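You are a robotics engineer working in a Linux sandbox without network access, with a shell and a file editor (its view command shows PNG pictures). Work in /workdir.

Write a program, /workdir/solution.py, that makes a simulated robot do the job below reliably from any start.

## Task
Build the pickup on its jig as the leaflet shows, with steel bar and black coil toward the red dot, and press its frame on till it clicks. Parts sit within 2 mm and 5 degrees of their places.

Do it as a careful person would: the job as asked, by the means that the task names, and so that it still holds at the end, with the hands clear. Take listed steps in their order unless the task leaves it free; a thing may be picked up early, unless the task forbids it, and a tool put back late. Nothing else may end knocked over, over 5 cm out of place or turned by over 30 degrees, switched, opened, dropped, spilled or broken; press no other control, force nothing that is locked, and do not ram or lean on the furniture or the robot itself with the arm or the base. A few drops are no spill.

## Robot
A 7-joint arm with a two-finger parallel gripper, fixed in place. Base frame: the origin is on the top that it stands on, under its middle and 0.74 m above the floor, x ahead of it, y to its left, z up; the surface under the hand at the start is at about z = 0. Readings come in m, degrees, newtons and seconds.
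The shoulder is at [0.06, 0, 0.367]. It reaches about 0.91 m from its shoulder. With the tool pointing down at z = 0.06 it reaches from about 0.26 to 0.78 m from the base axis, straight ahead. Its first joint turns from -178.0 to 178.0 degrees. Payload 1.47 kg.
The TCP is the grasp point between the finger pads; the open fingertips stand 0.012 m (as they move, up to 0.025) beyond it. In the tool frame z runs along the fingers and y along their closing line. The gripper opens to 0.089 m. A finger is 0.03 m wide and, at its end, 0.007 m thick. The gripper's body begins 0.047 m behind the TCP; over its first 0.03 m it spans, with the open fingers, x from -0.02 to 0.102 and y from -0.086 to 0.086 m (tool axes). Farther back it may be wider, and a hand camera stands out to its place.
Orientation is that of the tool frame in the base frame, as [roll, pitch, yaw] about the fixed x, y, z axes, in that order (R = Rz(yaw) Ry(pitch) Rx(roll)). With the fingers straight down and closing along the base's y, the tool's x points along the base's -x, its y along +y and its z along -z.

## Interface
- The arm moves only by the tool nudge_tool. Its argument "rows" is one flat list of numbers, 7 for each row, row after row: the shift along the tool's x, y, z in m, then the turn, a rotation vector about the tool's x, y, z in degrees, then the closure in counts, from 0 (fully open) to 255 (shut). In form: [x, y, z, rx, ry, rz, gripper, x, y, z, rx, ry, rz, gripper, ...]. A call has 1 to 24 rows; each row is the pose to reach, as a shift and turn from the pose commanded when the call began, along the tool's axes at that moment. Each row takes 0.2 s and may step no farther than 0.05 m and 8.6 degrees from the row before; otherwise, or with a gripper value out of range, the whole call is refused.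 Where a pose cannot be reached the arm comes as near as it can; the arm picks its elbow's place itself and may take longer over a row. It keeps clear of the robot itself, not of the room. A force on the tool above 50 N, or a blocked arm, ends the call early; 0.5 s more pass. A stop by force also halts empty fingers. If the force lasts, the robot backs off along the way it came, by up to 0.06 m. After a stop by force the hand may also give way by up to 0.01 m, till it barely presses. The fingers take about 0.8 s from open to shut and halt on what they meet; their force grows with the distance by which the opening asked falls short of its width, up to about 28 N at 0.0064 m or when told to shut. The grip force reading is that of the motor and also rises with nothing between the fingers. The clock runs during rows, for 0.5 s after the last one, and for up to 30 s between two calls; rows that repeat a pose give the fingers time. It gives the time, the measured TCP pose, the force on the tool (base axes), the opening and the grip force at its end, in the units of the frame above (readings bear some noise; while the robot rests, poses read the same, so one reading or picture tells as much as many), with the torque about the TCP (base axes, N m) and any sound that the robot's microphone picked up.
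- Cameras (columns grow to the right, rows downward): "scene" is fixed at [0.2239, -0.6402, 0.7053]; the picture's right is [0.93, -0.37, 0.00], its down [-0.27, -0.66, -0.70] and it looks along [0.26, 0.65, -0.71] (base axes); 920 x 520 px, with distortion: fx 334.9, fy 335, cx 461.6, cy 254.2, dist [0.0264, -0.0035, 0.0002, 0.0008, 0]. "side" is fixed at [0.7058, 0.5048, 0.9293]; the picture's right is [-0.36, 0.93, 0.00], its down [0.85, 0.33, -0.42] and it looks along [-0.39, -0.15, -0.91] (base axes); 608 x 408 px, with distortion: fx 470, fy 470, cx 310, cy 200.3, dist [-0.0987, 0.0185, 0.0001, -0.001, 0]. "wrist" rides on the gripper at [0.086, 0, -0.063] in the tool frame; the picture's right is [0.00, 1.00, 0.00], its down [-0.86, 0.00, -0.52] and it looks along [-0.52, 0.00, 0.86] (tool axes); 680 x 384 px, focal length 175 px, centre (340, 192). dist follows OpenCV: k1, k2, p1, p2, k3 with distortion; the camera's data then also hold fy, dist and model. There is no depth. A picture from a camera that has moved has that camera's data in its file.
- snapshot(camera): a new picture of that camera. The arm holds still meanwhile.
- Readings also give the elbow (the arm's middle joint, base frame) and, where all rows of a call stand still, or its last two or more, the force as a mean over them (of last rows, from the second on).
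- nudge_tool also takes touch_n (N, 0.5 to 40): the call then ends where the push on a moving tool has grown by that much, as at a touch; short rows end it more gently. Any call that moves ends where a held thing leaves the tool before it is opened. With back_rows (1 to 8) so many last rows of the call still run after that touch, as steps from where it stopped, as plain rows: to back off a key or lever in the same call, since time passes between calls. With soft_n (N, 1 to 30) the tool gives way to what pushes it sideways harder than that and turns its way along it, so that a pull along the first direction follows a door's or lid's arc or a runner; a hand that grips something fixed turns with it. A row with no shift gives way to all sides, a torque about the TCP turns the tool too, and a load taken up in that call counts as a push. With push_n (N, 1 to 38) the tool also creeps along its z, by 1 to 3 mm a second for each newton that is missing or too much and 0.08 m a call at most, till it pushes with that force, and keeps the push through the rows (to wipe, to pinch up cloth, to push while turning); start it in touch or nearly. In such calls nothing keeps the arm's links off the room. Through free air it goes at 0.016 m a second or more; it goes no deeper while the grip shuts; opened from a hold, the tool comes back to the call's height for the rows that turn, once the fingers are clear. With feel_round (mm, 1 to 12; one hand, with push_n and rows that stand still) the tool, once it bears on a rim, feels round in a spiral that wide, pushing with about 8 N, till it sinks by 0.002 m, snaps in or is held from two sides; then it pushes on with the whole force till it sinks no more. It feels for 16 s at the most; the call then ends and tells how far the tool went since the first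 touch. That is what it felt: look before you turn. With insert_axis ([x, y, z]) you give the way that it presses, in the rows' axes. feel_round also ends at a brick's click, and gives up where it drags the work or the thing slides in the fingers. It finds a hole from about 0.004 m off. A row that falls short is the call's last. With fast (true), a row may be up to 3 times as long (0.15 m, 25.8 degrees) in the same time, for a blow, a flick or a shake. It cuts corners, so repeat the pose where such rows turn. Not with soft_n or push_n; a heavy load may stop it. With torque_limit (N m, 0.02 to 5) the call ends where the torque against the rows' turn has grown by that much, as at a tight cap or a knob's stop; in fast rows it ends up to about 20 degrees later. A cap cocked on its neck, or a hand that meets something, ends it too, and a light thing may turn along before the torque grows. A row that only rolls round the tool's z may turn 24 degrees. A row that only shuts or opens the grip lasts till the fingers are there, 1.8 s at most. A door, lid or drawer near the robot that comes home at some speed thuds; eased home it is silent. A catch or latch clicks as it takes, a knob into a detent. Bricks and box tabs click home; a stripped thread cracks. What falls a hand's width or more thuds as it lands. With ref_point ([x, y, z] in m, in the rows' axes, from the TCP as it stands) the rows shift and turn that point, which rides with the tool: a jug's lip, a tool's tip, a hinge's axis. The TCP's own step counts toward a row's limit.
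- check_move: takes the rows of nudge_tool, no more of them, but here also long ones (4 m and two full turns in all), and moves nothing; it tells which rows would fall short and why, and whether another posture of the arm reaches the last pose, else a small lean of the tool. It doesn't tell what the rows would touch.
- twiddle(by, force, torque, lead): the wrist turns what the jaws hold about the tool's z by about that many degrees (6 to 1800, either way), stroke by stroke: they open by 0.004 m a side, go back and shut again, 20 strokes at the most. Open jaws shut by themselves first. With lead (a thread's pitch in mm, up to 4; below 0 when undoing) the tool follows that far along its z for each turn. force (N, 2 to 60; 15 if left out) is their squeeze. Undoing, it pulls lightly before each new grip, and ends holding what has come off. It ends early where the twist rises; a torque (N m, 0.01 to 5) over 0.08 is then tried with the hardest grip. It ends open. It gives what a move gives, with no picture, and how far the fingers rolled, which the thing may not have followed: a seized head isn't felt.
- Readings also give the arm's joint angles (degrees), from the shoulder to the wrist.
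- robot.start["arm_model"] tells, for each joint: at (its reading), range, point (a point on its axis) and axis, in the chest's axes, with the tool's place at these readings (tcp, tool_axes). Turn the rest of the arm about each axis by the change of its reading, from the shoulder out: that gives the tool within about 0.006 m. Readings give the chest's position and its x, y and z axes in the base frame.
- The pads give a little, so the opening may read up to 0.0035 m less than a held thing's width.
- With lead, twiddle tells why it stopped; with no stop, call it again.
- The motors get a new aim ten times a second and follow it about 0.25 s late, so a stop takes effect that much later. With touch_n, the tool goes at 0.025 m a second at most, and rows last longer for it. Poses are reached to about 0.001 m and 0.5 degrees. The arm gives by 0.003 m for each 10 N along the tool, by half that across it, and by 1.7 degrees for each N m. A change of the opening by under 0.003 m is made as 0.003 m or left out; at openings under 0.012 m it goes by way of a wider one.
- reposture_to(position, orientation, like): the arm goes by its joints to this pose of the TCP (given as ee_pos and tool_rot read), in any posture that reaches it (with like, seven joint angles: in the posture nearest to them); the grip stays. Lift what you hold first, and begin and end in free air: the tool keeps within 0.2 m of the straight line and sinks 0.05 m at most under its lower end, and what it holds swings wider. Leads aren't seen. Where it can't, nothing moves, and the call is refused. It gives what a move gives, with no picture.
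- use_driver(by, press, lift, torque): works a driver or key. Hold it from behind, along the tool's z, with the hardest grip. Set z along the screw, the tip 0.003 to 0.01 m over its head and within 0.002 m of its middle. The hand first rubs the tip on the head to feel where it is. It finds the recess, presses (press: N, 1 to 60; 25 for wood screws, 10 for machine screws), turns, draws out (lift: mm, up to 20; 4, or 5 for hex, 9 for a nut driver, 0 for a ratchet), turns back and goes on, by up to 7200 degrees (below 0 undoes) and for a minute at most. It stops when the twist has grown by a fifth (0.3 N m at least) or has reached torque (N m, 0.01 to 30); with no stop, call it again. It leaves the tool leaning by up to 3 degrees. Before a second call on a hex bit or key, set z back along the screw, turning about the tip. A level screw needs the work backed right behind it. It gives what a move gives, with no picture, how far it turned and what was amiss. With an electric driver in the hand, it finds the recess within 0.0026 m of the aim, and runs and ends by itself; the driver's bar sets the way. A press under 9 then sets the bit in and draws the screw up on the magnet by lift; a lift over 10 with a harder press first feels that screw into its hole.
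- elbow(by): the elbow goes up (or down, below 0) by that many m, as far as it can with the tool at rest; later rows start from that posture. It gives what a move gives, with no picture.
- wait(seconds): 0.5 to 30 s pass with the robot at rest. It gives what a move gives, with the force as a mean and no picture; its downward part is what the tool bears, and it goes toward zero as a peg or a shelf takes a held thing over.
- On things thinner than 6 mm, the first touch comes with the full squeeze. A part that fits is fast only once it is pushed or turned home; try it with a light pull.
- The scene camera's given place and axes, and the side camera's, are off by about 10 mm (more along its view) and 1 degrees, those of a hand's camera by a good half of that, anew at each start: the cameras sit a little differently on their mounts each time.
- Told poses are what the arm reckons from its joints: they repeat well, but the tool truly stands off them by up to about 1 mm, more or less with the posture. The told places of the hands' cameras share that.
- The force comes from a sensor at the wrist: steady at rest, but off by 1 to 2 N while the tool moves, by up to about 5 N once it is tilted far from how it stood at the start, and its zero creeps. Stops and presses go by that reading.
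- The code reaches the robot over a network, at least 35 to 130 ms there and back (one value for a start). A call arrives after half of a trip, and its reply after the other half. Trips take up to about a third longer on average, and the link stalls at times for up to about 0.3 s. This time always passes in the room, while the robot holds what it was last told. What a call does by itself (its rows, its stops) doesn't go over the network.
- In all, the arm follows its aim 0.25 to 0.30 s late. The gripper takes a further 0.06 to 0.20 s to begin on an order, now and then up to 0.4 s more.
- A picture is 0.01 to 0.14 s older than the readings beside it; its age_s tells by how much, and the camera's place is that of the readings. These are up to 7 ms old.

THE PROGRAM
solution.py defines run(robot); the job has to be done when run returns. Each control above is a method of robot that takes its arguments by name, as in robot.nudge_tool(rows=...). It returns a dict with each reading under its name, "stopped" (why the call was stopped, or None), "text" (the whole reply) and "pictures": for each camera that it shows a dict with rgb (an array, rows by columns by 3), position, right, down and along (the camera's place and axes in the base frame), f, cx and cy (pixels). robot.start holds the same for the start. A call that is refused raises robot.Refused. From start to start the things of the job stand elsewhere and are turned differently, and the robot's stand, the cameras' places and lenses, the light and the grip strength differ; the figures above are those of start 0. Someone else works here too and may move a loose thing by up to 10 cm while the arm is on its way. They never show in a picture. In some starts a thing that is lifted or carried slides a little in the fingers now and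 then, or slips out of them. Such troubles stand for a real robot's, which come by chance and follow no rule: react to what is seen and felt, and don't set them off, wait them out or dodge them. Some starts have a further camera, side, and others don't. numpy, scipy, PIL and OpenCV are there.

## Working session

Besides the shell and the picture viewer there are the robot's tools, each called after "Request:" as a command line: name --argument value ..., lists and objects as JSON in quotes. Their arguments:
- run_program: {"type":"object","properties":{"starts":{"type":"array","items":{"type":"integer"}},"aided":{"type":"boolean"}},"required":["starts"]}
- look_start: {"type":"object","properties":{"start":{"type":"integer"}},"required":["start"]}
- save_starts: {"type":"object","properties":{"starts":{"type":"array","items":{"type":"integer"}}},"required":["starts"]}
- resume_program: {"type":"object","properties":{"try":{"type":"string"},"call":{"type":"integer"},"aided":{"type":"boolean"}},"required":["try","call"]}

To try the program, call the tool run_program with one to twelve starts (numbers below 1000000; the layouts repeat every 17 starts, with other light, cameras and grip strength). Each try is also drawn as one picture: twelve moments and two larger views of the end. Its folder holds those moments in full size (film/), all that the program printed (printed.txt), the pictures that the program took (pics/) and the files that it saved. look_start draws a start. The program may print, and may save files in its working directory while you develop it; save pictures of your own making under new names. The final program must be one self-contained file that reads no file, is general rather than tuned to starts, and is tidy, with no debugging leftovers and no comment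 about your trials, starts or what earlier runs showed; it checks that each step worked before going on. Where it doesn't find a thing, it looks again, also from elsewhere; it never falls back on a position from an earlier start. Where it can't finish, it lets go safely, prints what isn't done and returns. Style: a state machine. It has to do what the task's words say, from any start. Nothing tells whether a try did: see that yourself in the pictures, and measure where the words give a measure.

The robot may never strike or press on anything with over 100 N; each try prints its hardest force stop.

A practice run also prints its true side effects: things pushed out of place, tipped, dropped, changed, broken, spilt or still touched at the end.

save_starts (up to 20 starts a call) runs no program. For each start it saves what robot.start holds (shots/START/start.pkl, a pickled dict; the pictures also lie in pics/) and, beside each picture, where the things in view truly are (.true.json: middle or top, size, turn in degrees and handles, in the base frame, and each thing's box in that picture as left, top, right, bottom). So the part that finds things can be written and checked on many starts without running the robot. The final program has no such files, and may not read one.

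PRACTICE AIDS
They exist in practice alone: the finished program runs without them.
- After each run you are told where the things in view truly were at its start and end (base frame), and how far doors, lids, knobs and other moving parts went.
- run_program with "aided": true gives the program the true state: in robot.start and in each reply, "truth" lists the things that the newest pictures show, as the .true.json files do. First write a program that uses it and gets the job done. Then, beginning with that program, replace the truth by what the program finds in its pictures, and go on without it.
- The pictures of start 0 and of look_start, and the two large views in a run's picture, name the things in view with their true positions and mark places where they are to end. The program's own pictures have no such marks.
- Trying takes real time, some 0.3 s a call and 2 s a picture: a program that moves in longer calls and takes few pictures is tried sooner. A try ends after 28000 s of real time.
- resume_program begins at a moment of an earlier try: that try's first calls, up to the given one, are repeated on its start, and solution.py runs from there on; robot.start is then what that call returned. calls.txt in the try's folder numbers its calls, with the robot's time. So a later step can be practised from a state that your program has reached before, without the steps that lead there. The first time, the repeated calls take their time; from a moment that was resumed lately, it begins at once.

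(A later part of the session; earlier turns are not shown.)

```bash
cd /workdir && wc -l src/*.py exp/*.py
```

```text
  130 src/a_geometry.py
  206 src/b_shapes.py
  156 src/c_vision.py
  425 src/d_search.py
  200 src/e_hand.py
  324 src/f_plan.py
  358 src/g_build.py
   18 exp/drop.py
   55 exp/log.py
   73 exp/mech.py
   18 exp/press.py
    7 exp/probe.py
   16 exp/servo.py
 1986 total
```

```bash
cd /workdir && cat src/g_build.py
```

```text
# ---------------------------------------------------------------- the job

LOOK_OUTS = [turn(z=bearing) @ downward((380, 0, 420), swing, 25)
             for bearing, swing in ((0, 0), (35, 0), (-35, 0), (20, 60), (-20, -60))]


class Builder:
    """The state machine. Each state is a method that gives the next one."""

    SETBACKS = 25
    PICKS = 14
    SURE = 0.2

    def __init__(self, robot):
        self.robot = robot
        self.hand = Hand(robot)
        self.bench = None
        self.restart = self.look_out
        self.look_outs = iter(LOOK_OUTS)
        self.views = []
        self.transfer = None
        self.held = None
        self.setbacks = 0
        self.picks = dict.fromkeys(STEPS, 0)
        self.booked = set()
        self.doubted = set()

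    @property
    def part(self):
        """The part whose turn it is."""
        return next((part for part in STEPS if part not in self.bench.built), None)

    @property
    def holding(self):
        """Whether the fingers stand as wide as the part that they should hold."""
        grip = self.transfer.grip
        return -4.0 - grip.squeeze < self.hand.gap - grip.width < 3.0

    def run(self):
        state = self.look_out
        while state:
            try:
                state = state()
            except (Setback, self.robot.Refused) as trouble:
                print(f"Setback in '{state.__name__}': {trouble}")
                self.setbacks += 1
                if isinstance(trouble, Cramp) and self.bench:
                    self.bench.shunned.append(trouble.goal)
                if state == self.finish:
                    return
                state = self.recover if self.setbacks < self.SETBACKS else self.finish

    # ---- helpers

    def travel(self, goal):
        self.hand.follow(self.bench.route(self.hand.aim, goal, self.hand.gap, self.held))

    def go(self, goal):
        """Takes the hand to a pose. An arm that is cramped, or twisted and empty, is unwound on the way."""
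        if self.held or self.hand.twist < 45:
            with suppress(Cramp):
                return self.travel(goal)
        self.hand.unwind(overhead(goal))
        self.travel(goal)

    def look_from(self, pose):
        self.go(pose)
        return self.hand.look()

    def close_ups(self, target, asides):
        views = []
        for aside in asides:
            pose = next(viewpoints(self.bench, target, aside, views, self.hand.aim), None)
            if pose is None:
                raise Setback("there is no room for a close look")
            views.append(self.look_from(pose))
        return views

    def measure(self, part, guess, views):
        """Seeks a part about a pose. Gives its body, or None if the views don't show it there."""
        search = Search(self.bench, views, lambda points: norm(points[:, :2] - guess[:2, 3], axis=1) < 60)
        merit, body = search.examine(part, [guess, *(body.pose for _, body in search.candidates(part)[:3])])
        if merit < self.SURE:
            return None
        body.pose = search.bedded(part, body.pose)
        return body

    def book(self, body):
        """Counts the part whose turn it was as built. The baseplate sets the place of all others."""
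        bench, part = self.bench, self.part
        if part is BASEPLATE:
            x, y, _, _, _, yaw = to_step(inv(bench.base) @ body.pose)
            bench.base = bench.base @ shift(x, y) @ turn(z=yaw)
        bench.built = [step for step in STEPS if step in (*bench.built, part)]
        self.booked.add(part)

    def check_grip(self):
        if not self.holding:
            raise Setback(f"the fingers aren't holding the {self.transfer.part.name}")

    def reach_for(self, pose):
        """Lowers the open fingers around a part at that pose.

        Tips that are to go right down on what it lies on feel for that, and allow for their growth as they close.
        """
        hand, part, grip = self.hand, self.transfer.part, self.transfer.grip
        tool = pose @ grip.tool
        hand.settle(backed_off(pose, grip, HOVER - 10))
        hand.line_to(tool, stride=2.5, touch_n=4)
        hand.rest()
        if norm(hand.pose[:3, 3] - tool[:3, 3]) > 2.5:
            self.bench.shunned.append(tool)
            hand.line_to(backed_off(pose, grip, HOVER), stride=10)
            raise Setback(f"the fingers met something on their way to the {part.name}")
        if grip.flush:
            hand.rise(-5, stride=1, touch_n=2.5)
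            hand.rest()
            hand.rise(tip_depth(grip.width) - tip_depth(grip.opening) - 0.7)

    def let_go(self):
        self.held = None
        self.hand.open_to(self.hand.gap + 6)
        self.hand.rise(35)
        self.hand.open_to(OPEN)

    def lower(self, tool):
        """Lowers what is held onto the mat, where it should touch at that pose of the tool."""
        self.go(shift(z=14) @ tool)
        self.hand.line_to(shift(z=-4) @ tool, stride=1.5, touch_n=2)
        self.hand.rest()

    def put_aside(self):
        """Lays whatever is still held on the open mat, and opens the hand."""
        if self.held and self.hand.pinches:
            part, grip, roll = self.transfer.part, self.transfer.grip, self.transfer.roll
            spot = set_down_pose(self.bench, part, grip, roll, free_spots(self.bench, part))
            try:
                if spot is not None:
                    self.lower(spot @ grip.tool)
            finally:
                self.let_go()
        self.held = None

    # ---- states

    def look_out(self):
        """Looks for the jig from high up."""
        pose = next(self.look_outs, None)
        if pose is None:
            return self.finish
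        self.hand.mount = View.MOUNT
        self.hand.unwind(pose)
        self.views = [self.hand.look()]
        guess = find_jig(self.views[0])
        if guess is None:
            return self.look_out
        self.bench = Bench(guess)
        return self.calibrate

    def calibrate(self):
        """Measures the jig, the camera's place in the hand and the leaflet."""
        bench = self.bench
        views = self.views + [self.look_from(pose) for pose in jig_viewpoints(bench.frame, 85)]
        jig_pose, self.hand.mount, share = fit_jig(bench.frame, views)
        if share < 0.72:
            return self.look_out
        self.bench = bench = Bench(jig_pose, find_leaflet(jig_pose, views))
        views += [self.look_from(pose) for pose in survey_viewpoints(bench, wide=False)]
        jig_pose, self.hand.mount, _ = refit_jig(jig_pose, views, (4, 3, 2, 1.5, 1.2))
        self.bench = bench = Bench(jig_pose, bench.leaflet)
        self.views = views[1:]
        board = apply(jig_pose, outline(50, 42, 20)[:, 0])
        bench.wood = np.median(shades(board, views[1:5], bench.jig.boxes.grown(-1)))
        self.restart = self.survey
        return self.survey

    def survey(self):
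        """Finds all loose parts afresh, and sees whether those built still lie in their seats."""
        bench = self.bench
        bench.loose = {}
        views = self.views or [self.look_from(pose) for pose in (*jig_viewpoints(bench.frame, 115),
                                                                 *survey_viewpoints(bench, wide=False))]
        self.views = []
        bench.built = [part for part in STEPS if part in self.booked]
        bench.strays(views[1:4])
        while self.part and (body := bench.seen_seated(self.part, views[1:4])):
            self.book(body)
        missing = [part for part in STEPS if part not in bench.built]
        found = Search(bench, views, bench.within_reach).find(missing)
        if len(found) < len(missing):
            views += [self.look_from(pose) for pose in survey_viewpoints(bench, wide=True)]
            found = Search(bench, views, bench.within_reach).find(missing)
        bench.loose = found
        if self.part and self.part not in found:
            raise Setback(f"the {self.part.name} isn't to be seen")
        return self.inspect if self.part else self.press

    def inspect(self):
        """Measures the next part from close by, and plans how to take it."""
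        bench, part = self.bench, self.part
        guess = bench.loose[part]
        self.views = self.close_ups(guess.centre, (35, 95, 95, 95, 95) if roll_of(guess.pose) else (35, 35, 35))
        del bench.loose[part]
        body = norm(guess.centre - bench.seat_of(part)[:3, 3]) < 30 and bench.seen_seated(part, self.views)
        if body:
            return self.accept(body)
        body = self.measure(part, guess.pose, self.views)
        if body is None:
            raise Setback(f"the {part.name} isn't where it was")
        bench.loose[part] = body
        self.picks[part] += 1
        if self.picks[part] > self.PICKS:
            return self.finish
        self.transfer = plan_transfer(bench, part)
        if self.transfer is None:
            bench.shunned.clear()
            raise Setback(f"there is no way to take the {part.name}")
        return self.take

    def take(self):
        """Has a last look at the part from right above it, grips it and lifts it."""
        hand, part, grip = self.hand, self.transfer.part, self.transfer.grip
        body = self.bench.loose[part]
        hand.open_to(grip.opening)
        view = self.look_from(backed_off(body.pose, grip, HOVER))
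        body.slack = (1, 1, 0, 0, 0, 1) if tilt_of(body.pose) < 0.1 else (0.5,) * 6
        adjust([body], [*self.views, view], self.bench.bodies(without=part), reaches=(2, 1.5, 1.2))
        if support(part.shape.edges, body.pose[None], [EdgeMap(view)])[0] < 0.25 * part.clarity:
            raise Setback(f"the {part.name} has been moved")
        pose = view.told @ inv(view.tool) @ body.pose
        self.reach_for(pose)
        in_hand = inv(hand.pose) @ pose
        hand.open_to(grip.closing)
        self.check_grip()
        in_hand[1, 3] -= apply(in_hand, (0, 0, part.shape.size[2] / 2))[1]
        self.held = Body(part.shape, in_hand, held=True)
        del self.bench.loose[part]
        self.booked.discard(part)
        hand.line_to(backed_off(pose, grip, 20), stride=5)
        self.check_grip()
        return self.approach if self.transfer.spot is None else self.relay

    def relay(self):
        """Sets the part down on the open mat, to take it again with a better grip."""
        part, spot = self.transfer.part, self.transfer.spot
        self.lower(spot @ self.transfer.grip.tool)
        self.check_grip()
        self.let_go()
        lying = shift(*spot[:2, 3]) @ turn(z=heading_of(spot)) @ inv(footing(part, roll_of(spot))[0])
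        self.bench.loose[part] = Body(part.shape, lying)
        return self.inspect

    def approach(self):
        """Carries the part to the jig and, looking past it, makes sure that the stack is as it was left."""
        bench, part = self.bench, self.transfer.part
        hover = shift(z=part.entry + 8) @ bench.seat_of(part) @ inv(self.held.pose)
        poses = [hover @ shift(-past) for past in (55, 45, 35) if bench.roomy(hover @ shift(-past), self.hand.gap, 6)]
        if bench.built and poses and part not in self.doubted:
            view = self.look_from(poses[0])
            for stray in bench.strays([view]):
                self.doubted.add(part)
                raise Setback(f"the {stray.name} isn't to be seen in its seat")
            stack, = bench.stack()
            stack.slack = (0.6, 0.6, 0, 0, 0, 0.5)
            adjust([stack, bench.jig], [view], reaches=(2, 1.5, 1.2))
            bench.base = stack.pose
        return self.insert

    def insert(self):
        """Brings the part over its seat by sight and lowers it into it; where it catches, it tries anew."""
        hand, bench, part = self.hand, self.bench, self.transfer.part
        self.go(shift(z=part.entry) @ bench.seat_of(part) @ inv(self.held.pose))
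        for x, y in ((0, 0), (0, 0), (0.8, 0), (-0.8, 0), (0, 0.7), (0, -0.7), (1.6, 0), (-1.6, 0)):
            goal = self.sight_seat(part)
            hand.settle(shift(z=part.entry - 1) @ goal @ shift(x, y))
            self.check_grip()
            hand.rise(-part.entry - 1, stride=1.5, touch_n=8, soft_n=1.5)
            hand.rest()
            if hand.pose[2, 3] - goal[2, 3] < 1.4 + 2 * part.proud or not self.holding:
                if part is FRAME and self.holding:
                    hand.bear_down(most=34, depth=5)
                self.let_go()
                return self.check
            hand.rise(part.entry + goal[2, 3] - hand.pose[2, 3], stride=4)
        raise Setback(f"the {part.name} doesn't go into its seat")

    def sight_seat(self, part):
        """Measures the part in the fingers and the jig under it. Gives the tool's pose that seats the part."""
        bench, view = self.bench, self.hand.look()
        self.check_grip()
        self.held, score = find_in_hand(part, self.held.pose, view)
        adjust([bench.jig, *bench.stack()], [view], [self.held], reaches=(3, 2, 1.5, 1.2))
        goal = bench.seat_of(part) @ inv(self.held.pose)
        room = finger_boxes(self.hand.gap).at(goal).clearance(bench.clutter(), 1)
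        if score < 0.5 or tilt_of(goal) < 170 or room < -1.2:
            raise Setback(f"the {part.name} has slid too far in the fingers")
        return view.told @ inv(view.tool) @ goal

    def check(self):
        """Sees whether the part that was let go lies in its seat."""
        bench, part = self.bench, self.part
        expected = Body(part.shape, bench.seat_of(part))
        body = bench.seen_seated(part, [self.hand.look(), *self.close_ups(expected.centre, (35,))])
        if body or (part is FRAME and self.hand.clicked):
            return self.accept(body or expected)
        bench.loose[part] = expected
        return self.inspect

    def accept(self, body):
        """Books a seated part, and gives the state for the next one."""
        self.book(body)
        self.views = []
        if self.part is None:
            return self.press
        return self.inspect if self.part in self.bench.loose else self.survey

    def press(self):
        """Presses on the frame's long rims with the fingertips till it clicks."""
        hand = self.hand
        for x, swing in ((0, 20), (0, -20), (8, 20), (-8, -20)):
            if hand.clicked:
                break
            hand.open_to(36)
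            top = self.bench.seat_of(FRAME) @ downward((x, 0, FRAME.shape.size[2] + tip_depth(36)), swing)
            self.go(shift(z=9) @ top)
            hand.settle(shift(z=8) @ top)
            hand.rise(-9, stride=1, touch_n=3)
            hand.bear_down(most=38, depth=4.5)
            self.let_go()
        return self.finish

    def recover(self):
        """Frees the hand after a setback, to look at everything again."""
        self.hand.rest()
        self.put_aside()
        if self.hand.pinches:
            self.hand.open_to(self.hand.gap + 8)
        self.hand.lift_to(130, stride=10)
        self.hand.open_to(OPEN)
        self.views = []
        return self.restart

    def finish(self):
        """Takes the hand clear and tells what isn't done."""
        built = self.bench.built if self.bench else []
        undone = [f"the {part.name} isn't in its seat" for part in STEPS if part not in built]
        undone += ["the frame hasn't clicked"] * (not self.hand.clicked)
        print("Not done: " + "; ".join(undone) + "." if undone else "The pickup is built and its frame has clicked.")
        self.put_aside()
        self.hand.lift_to(180, stride=20)
        self.hand.open_to(OPEN)
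        return None


def run(robot):
    Builder(robot).run()
```

```bash
cd /workdir && cat src/f_plan.py
```

```text
# ---------------------------------------------------------------- planning

PALM = Boxes.spanning((-38, 38, -60, 60, -150, -60), (30, 106, -45, 45, -110, -47), (-55, 55, -55, 55, -290, -150))
STAND = Boxes.spanning((-140, 135, -135, 260, 0, 102), (-5, 125, -65, 65, 102, 420))
SHELVES = Boxes.spanning((-800, -288, 210, 500, 0, 330), (288, 800, 210, 500, 0, 330))
SHEET = Boxes.spanning((-215, 215, -3, 300, -60, 5))
MAT = Boxes.spanning((-1200, 1200, -1200, 1200, -100, 0))
HOVER = 36.0


def hand_boxes(gap):
    return Boxes.joined([finger_boxes(gap), PALM])


class Bench:
    """What is known of the bench: its fixtures, the stack built so far and the loose parts.

    base is the pose of the baseplate in its seat, wood the red level of the jig in the pictures, and
    shunned holds the poses that the hand has failed to get to.
    """

    def __init__(self, jig_pose, leaflet=None):
        self.jig = Body(JIG, jig_pose)
        self.leaflet = jig_pose @ shift(0, 145) @ turn(x=63) if leaflet is None else leaflet
        self.base = jig_pose @ shift(z=BASEPLATE_HEIGHT)
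        self.wood = 200.0
        self.built = []
        self.loose = {}
        self.shunned = []

    @property
    def frame(self):
        return self.jig.pose

    def stack(self, without=None):
        parts = tuple(part for part in self.built if part is not without)
        return [Body(stack_shape(parts), self.base)] if parts else []

    def fixtures(self):
        return [self.jig, *(Body(RACK, self.frame @ shift(x)) for x in RACK_PLACES), *self.stack()]

    def bodies(self, without=None):
        return [*self.fixtures(), *(body for part, body in self.loose.items() if part is not without)]

    def furniture(self):
        return Boxes.joined([STAND, SHELVES.at(self.frame), SHEET.at(self.leaflet)])

    def clutter(self, without=None):
        return Boxes.joined([MAT, *(body.boxes for body in self.bodies(without))])

    def seat_of(self, part):
        return self.base @ shift(*part.seat)

    def is_seated(self, part, pose):
        """Whether a part at that pose lies in its seat, or as deep in it as it goes without a push."""
        ways = [turn(), HALF_TURN][:1 + part.reversible]
        errors = [np.abs(to_step(inv(self.seat_of(part) @ shift(z=part.proud)) @ pose @ way)) for way in ways]
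        return any((error < (1.7, 1.7, 1.3 + part.proud, 9, 3, 3)).all() for error in errors)

    def seen_on_stack(self, part, views, clearly):
        """A part's body if the views show it that clearly at its seat or close to it, else None."""
        body, under = Body(part.shape, self.seat_of(part), (1, 1, 1, 2, 1, 1)), [self.jig, *self.stack(without=part)]
        adjust([body, self.jig], views, under[1:], reaches=(3, 2, 1.5, 1.2))
        return body if presence(part, body, under, views) > clearly else None

    def seen_seated(self, part, views):
        body = self.seen_on_stack(part, views, 0.7)
        return body if body and self.is_seated(part, body.pose) else None

    def strays(self, views):
        """Strikes parts that have left the stack off those built, and gives them. With the baseplate, all go."""
        before = list(self.built)
        if BASEPLATE not in before or not self.seen_on_stack(BASEPLATE, views, 0.45):
            self.built = []
        for part in self.built[:0:-1]:
            if not any(covers(upper, part) for upper in self.built) and not self.seen_on_stack(part, views, 0.36):
                self.built.remove(part)
        return [part for part in before if part not in self.built]

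    def within_reach(self, points):
        """Whether each point lies on the part of the bench where things are sought."""
        return (np.abs(apply(inv(self.frame), points)[:, :2] - (0, -55)) < (400, 325)).all(1)

    def roomy(self, pose, gap, margin=10.0):
        """Whether the arm reaches a pose and the hand keeps clear of the furniture there."""
        return (reachable(pose) and all(norm(to_step(inv(pose) @ other)) > 25 for other in self.shunned)
                and hand_boxes(gap).at(pose).clearance(self.furniture(), margin) >= margin)

    def route(self, start, goal, gap, load=None):
        """Poses that lift the hand, take it across by the freest way and lower it. A load goes low and slowly."""
        heights, stride = ((68, 86, 105, 170), 30) if load else ((105, 170), 45)
        moving = Boxes.joined([hand_boxes(gap), *([load.boxes] if load else [])])
        around, routes = Boxes.joined([self.clutter().grown(4), self.furniture()]), []
        for by_hub, height in itertools.product((False, True), heights):
            stops = [raised(start, height), raised(goal, height)]
            if by_hub:
                hub = apply(self.frame, (30, -70, max(height, 130)))
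                stops[1:1] = [downward(hub, lean_and_heading(pose)[1]) for pose in (start, goal)]
            poses = [eased(pose, start, goal)
                     for leg in itertools.pairwise(stops) for pose in (leg[0], *glide(*leg, 15))]
            hazard = sum(4 - moving.at(pose).clearance(around, 4) + (not reachable(pose)) for pose in poses)
            routes.append((hazard, [start, *stops, goal]))
            if hazard == 0:
                break
        stops = min(routes, key=lambda route: route[0])[1]
        return [eased(pose, start, goal) for leg in itertools.pairwise(stops) for pose in glide(*leg, stride)]


@dataclass(eq=False)
class Grip:
    """A way to hold a part.

    tool is the tool's pose in the part's frame, width that between the pads, and play what each finger has
    before it closes. flush tips stand on what the part lies on, and by squeeze the width shrinks if it turns flat.
    """
    tool: np.ndarray
    width: float
    play: float
    cost: float
    flush: bool
    squeeze: float = 0.0

    @property
    def opening(self):
        return min(OPEN, self.width + 2 * self.play)

    @property
    def closing(self):
        """The opening to ask for: enough for the full force, yet fingers that lose a wide part pinch nothing else."""
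        return self.width - self.squeeze - 9 if self.width > 30 else 0.0


@dataclass(eq=False)
class Transfer:
    """How a part is taken, and its pose where it is set down; that is None if it goes to its seat."""
    part: Part
    grip: Grip
    spot: np.ndarray = None

    @property
    def roll(self):
        """The part's roll when it is set down."""
        return 0.0 if self.spot is None else np.degrees(np.arctan2(self.spot[2, 1], self.spot[2, 2]))


def grip_pose(axis, flip, slide, tips, pitch, width):
    """The tool's pose over a thing's underside. The fingers close along its axis, with their middle
    slid along the other one and their lowest corner at the height of tips."""
    heading = (90 if axis == "x" else 0) + 180 * flip
    sideways = (0, slide) if axis == "x" else (slide, 0)
    corner = -15 * np.sign(pitch)
    return (shift(*sideways, tips) @ downward((0, 0, 0), heading) @ shift(corner) @ turn(y=pitch)
            @ shift(-corner, 0, -tip_depth(width)))


def seating_grips(part):
    for rank, (axis, slide, tips) in enumerate(part.grips):
        width = part.shape.size["xy".index(axis)]
        for flip, play in itertools.product((0, 1), (4.0, 2.2)):
            yield Grip(grip_pose(axis, flip, slide, tips, 0, width), width, play, rank - play / 2, tips == 0)


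def any_grips(part, roll):
    """All grips whose pads get enough of the part's sides or ends.

    A narrow part can also be pinched with the hand leaning sideways, by two opposite long edges.
    """
    foot, (length, breadth, height) = footing(part, roll)
    bottom, top = (6.0, 8.5) if part is BASEPLATE else (0.0, height)
    middle = shift(z=(bottom + top) / 2)
    depths = {max(1.3, bottom - 3), max(1.3, (bottom + top) / 2 - 1), max(1.3, top - 4)}
    depths, least_area = ({-3.0, 0.0}, 60) if part is FACE_PLATE else (depths, 20)
    ways = [("x", 0, length, breadth / 2 - 3 if breadth > 30 else 3.75, depths), ("y", 0, breadth, length / 2, depths)]
    for lean in (-36, -24, -12, 12, 24, 36) if breadth < 30 else ():
        cos, sin = np.cos(np.radians(lean)), abs(np.sin(np.radians(lean)))
        lower_edge = height / 2 - abs(height * cos - breadth * sin) / 2
        ways.append(("y", lean, breadth * cos + height * sin, length / 2, (lower_edge - 1.5, lower_edge - 3.5)))
    for axis, lean, width, half, depths in ways:
        base = foot @ middle @ turn(x=lean) @ inv(middle)
        across, up = np.meshgrid(np.linspace(-half, half, 21), np.linspace(bottom, top, 9))
        face = np.c_[across.ravel() * (axis == "y"), across.ravel() * (axis == "x"), up.ravel()]
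        slides = np.linspace(-1, 1, 9) * (30 if axis == "y" else half + 8)
        for flip, slide, tips, pitch in itertools.product((0, 1), slides, depths, range(-36, 37, 12)):
            tool = grip_pose(axis, flip, slide, tips, pitch, width)
            x, _, z = apply(inv(tool), face).T
            area = np.mean((np.abs(x) < 15) & (z < tip_depth(width))) * 2 * half * (top - bottom)
            if area > least_area:
                cost = (abs(slide) + abs(pitch) + abs(lean)) / 15 + 60 / area + (axis == "x" or lean != 0) + (tips == 0)
                squeeze = width - min(breadth, height) if lean else 0.0
                yield from (Grip(base @ tool, width, play, cost - play / 2, tips == 0, squeeze) for play in (4.5, 2.2))


def can_take(bench, part, pose, grip):
    """Whether the open hand gets down to a grip, and closes, without touching anything else."""
    tool, around = pose @ grip.tool, bench.clutter(without=part)
    least = -0.3 if grip.flush else 0.6
    if not reachable(tool) or finger_boxes(grip.width).at(tool).clearance(around, 1) < least:
        return False
    around = Boxes.joined([around, part.shape.boxes.at(pose)])
    way_in = [backed_off(pose, grip, distance) for distance in (0, 8, 20, HOVER)]
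    return all(hand_boxes(grip.opening).at(step).clearance(around, 1) >= 0.9 and bench.roomy(step, grip.opening, 6)
               for step in way_in)


def backed_off(pose, grip, distance):
    """The tool's pose at some distance over its grip on a part."""
    return shift(*distance * (pose @ turn(x=-roll_of(pose)))[:3, 2]) @ pose @ grip.tool


def free_spots(bench, part):
    """Places on the open mat in front of the jig, the most convenient first."""
    clutter = Boxes.joined([bench.furniture(), *(body.boxes for body in bench.bodies(without=part))])
    spots = []
    for x, y in itertools.product(range(-150, 301, 25), range(-260, -109, 25)):
        spot = bench.frame @ shift(x, y)
        room = Boxes.spanning((-35, 35, -35, 35, 0, 30)).at(spot).clearance(clutter, 45)
        stretch = abs(norm((spot[:3, 3] - SHOULDER)[:2]) - 450)
        if room > 15:
            spots.append((np.hypot(x, y) + max(0, stretch - 50) * 3 - 6 * room, spot))
    return [spot for _, spot in sorted(spots, key=lambda entry: entry[0])[:4]]


def set_down_pose(bench, part, grip, roll, spots):
    """A pose just over the mat at which a part, held so and rolled so, can be let go; None if there is none."""
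    held = Boxes.joined([part.shape.boxes, finger_boxes(grip.width).at(grip.tool)])
    around = bench.clutter(without=part)
    for spot, yaw in itertools.product(spots, (0, 180, 45, -135, -45, 135, 90, -90)):
        level = spot @ turn(z=yaw)
        pose = level @ shift(z=-held.at(turn(x=roll)).corners()[..., 2].min()) @ turn(x=roll)
        tool = pose @ grip.tool
        if (abs(wrist_roll(tool)) < (120 if tilt_of(tool) > 150 else 50) and PALM.at(tool).clearance(around) > 8
                and bench.roomy(tool, OPEN) and bench.roomy(eased(raised(tool, 105), tool), OPEN)):
            return pose
    return None


def plan_seating(bench, part):
    """A transfer straight to the seat, if the part lies level and such a grip is free."""
    body = bench.loose[part]
    if tilt_of(inv(bench.frame) @ body.pose) > 4:
        return None
    twins = [body.pose, body.pose @ HALF_TURN][:1 + part.reversible]
    seat = bench.seat_of(part)
    options = [(grip.cost + (abs(wrist_roll(pose @ grip.tool)) + abs(wrist_roll(seat @ grip.tool))) / 400, pose, grip)
               for pose in twins for grip in seating_grips(part) if bench.roomy(seat @ grip.tool, grip.opening)]
    for _, pose, grip in sorted(options, key=lambda option: option[0]):
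        if can_take(bench, part, pose, grip):
            body.pose = pose
            return Transfer(part, grip)
    return None


def plan_righting(bench, part, spots):
    """A transfer that takes a fallen part by its ends and rolls it past the point where it tips onto the next face."""
    pose = bench.loose[part].pose
    roll = roll_of(pose)
    _, (length, breadth, height) = footing(part, roll)
    angle = max(52.0, np.degrees(np.arctan2(breadth, height)) + 14)
    options = []
    for grip, way in itertools.product(any_grips(part, roll), (-np.sign(roll),) if abs(roll) == 90 else (-1, 1)):
        rolled = turn(x=roll + way * angle)
        drop = (part.shape.boxes.at(rolled).corners()[..., 2].min()
                - finger_boxes(length).at(rolled @ grip.tool).corners()[..., 2].min())
        if grip.width == length and drop < 9 and tilt_of(rolled @ grip.tool) > 120:
            options.append((grip.cost + max(drop, 0), roll + way * angle, grip))
    for _, new_roll, grip in sorted(options, key=lambda option: option[0]):
        if can_take(bench, part, pose, grip):
            spot = set_down_pose(bench, part, grip, new_roll, spots)
            if spot is not None:
                return Transfer(part, grip, spot)
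    return None


def plan_moving(bench, part, spots):
    """A transfer that lays a part level on the open mat."""
    pose = bench.loose[part].pose
    roll = roll_of(pose)
    for grip in sorted(any_grips(part, roll), key=lambda grip: grip.cost + (180 - tilt_of(pose @ grip.tool)) / 30):
        if can_take(bench, part, pose, grip):
            spot = set_down_pose(bench, part, grip, roll, spots)
            if spot is not None:
                return Transfer(part, grip, spot)
    return None


def plan_transfer(bench, part):
    spots = free_spots(bench, part)
    direct = plan_righting(bench, part, spots) if roll_of(bench.loose[part].pose) else plan_seating(bench, part)
    return direct or plan_moving(bench, part, spots)


def viewpoints(bench, target, aside, earlier, start):
    """Poses for a close look at a point, best first: about so far aside of it, and from a side not yet seen."""
    options, clutter = [], bench.clutter()
    for heading, back, pitch, lift in itertools.product(range(0, 360, 20), (25, 60, 95), (0, 18), (0, 30)):
        facing = downward((0, 0, 0), heading, pitch)
        eye = target + back * turn(z=heading)[:3, 0]
        pose = placed(facing, (*(eye - apply(facing, View.MOUNT[:3, 3]))[:2], max(82, target[2] + 50) + lift))
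        camera = apply(pose, View.MOUNT[:3, 3])
        novelty = min([norm((camera - view.camera[:3, 3])[:2]) for view in earlier] + [100])
        swing = abs(lean_and_heading(pose)[1] - lean_and_heading(start)[1])
        cramp = max(0, ELBOW_ROOM - norm(wrist_of(pose)))
        options.append((0.6 * abs(back - aside) + 0.5 * pitch + lift + 0.12 * swing + cramp - novelty, pose))
    return (pose for _, pose in sorted(options, key=lambda option: option[0])
            if bench.roomy(pose, OPEN) and hand_boxes(OPEN).at(pose).clearance(clutter, 10) >= 10)


def jig_viewpoints(frame, lowest):
    """Poses for looks at the jig from several sides, ever closer."""
    for swing, back, height in ((0, 30, 200), (100, 50, 130), (20, 30, lowest), (-100, 50, lowest)):
        heading = bearing_of(frame) + swing
        yield downward(frame[:3, 3] + (back - 86) * turn(z=heading)[:3, 0] + (0, 0, height), heading)


def survey_viewpoints(bench, wide):
    """Poses over the bench's quarters, each drawn in toward the jig till there is room for the hand."""
    corners = ((170, -110), (170, 80), (-170, 80), (-170, -110))
    for swing, order in ((-40, 1), (40, -1)) if wide else ((-90, 1), (90, -1)):
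        for corner in corners[::order]:
            poses = (bench.frame @ downward((*share * np.array(corner) * (1.5 if wide else 1), 170), swing)
                     for share in np.arange(1, 0, -0.1))
            yield from itertools.islice((pose for pose in poses if bench.roomy(pose, OPEN, 15)), 1)
```

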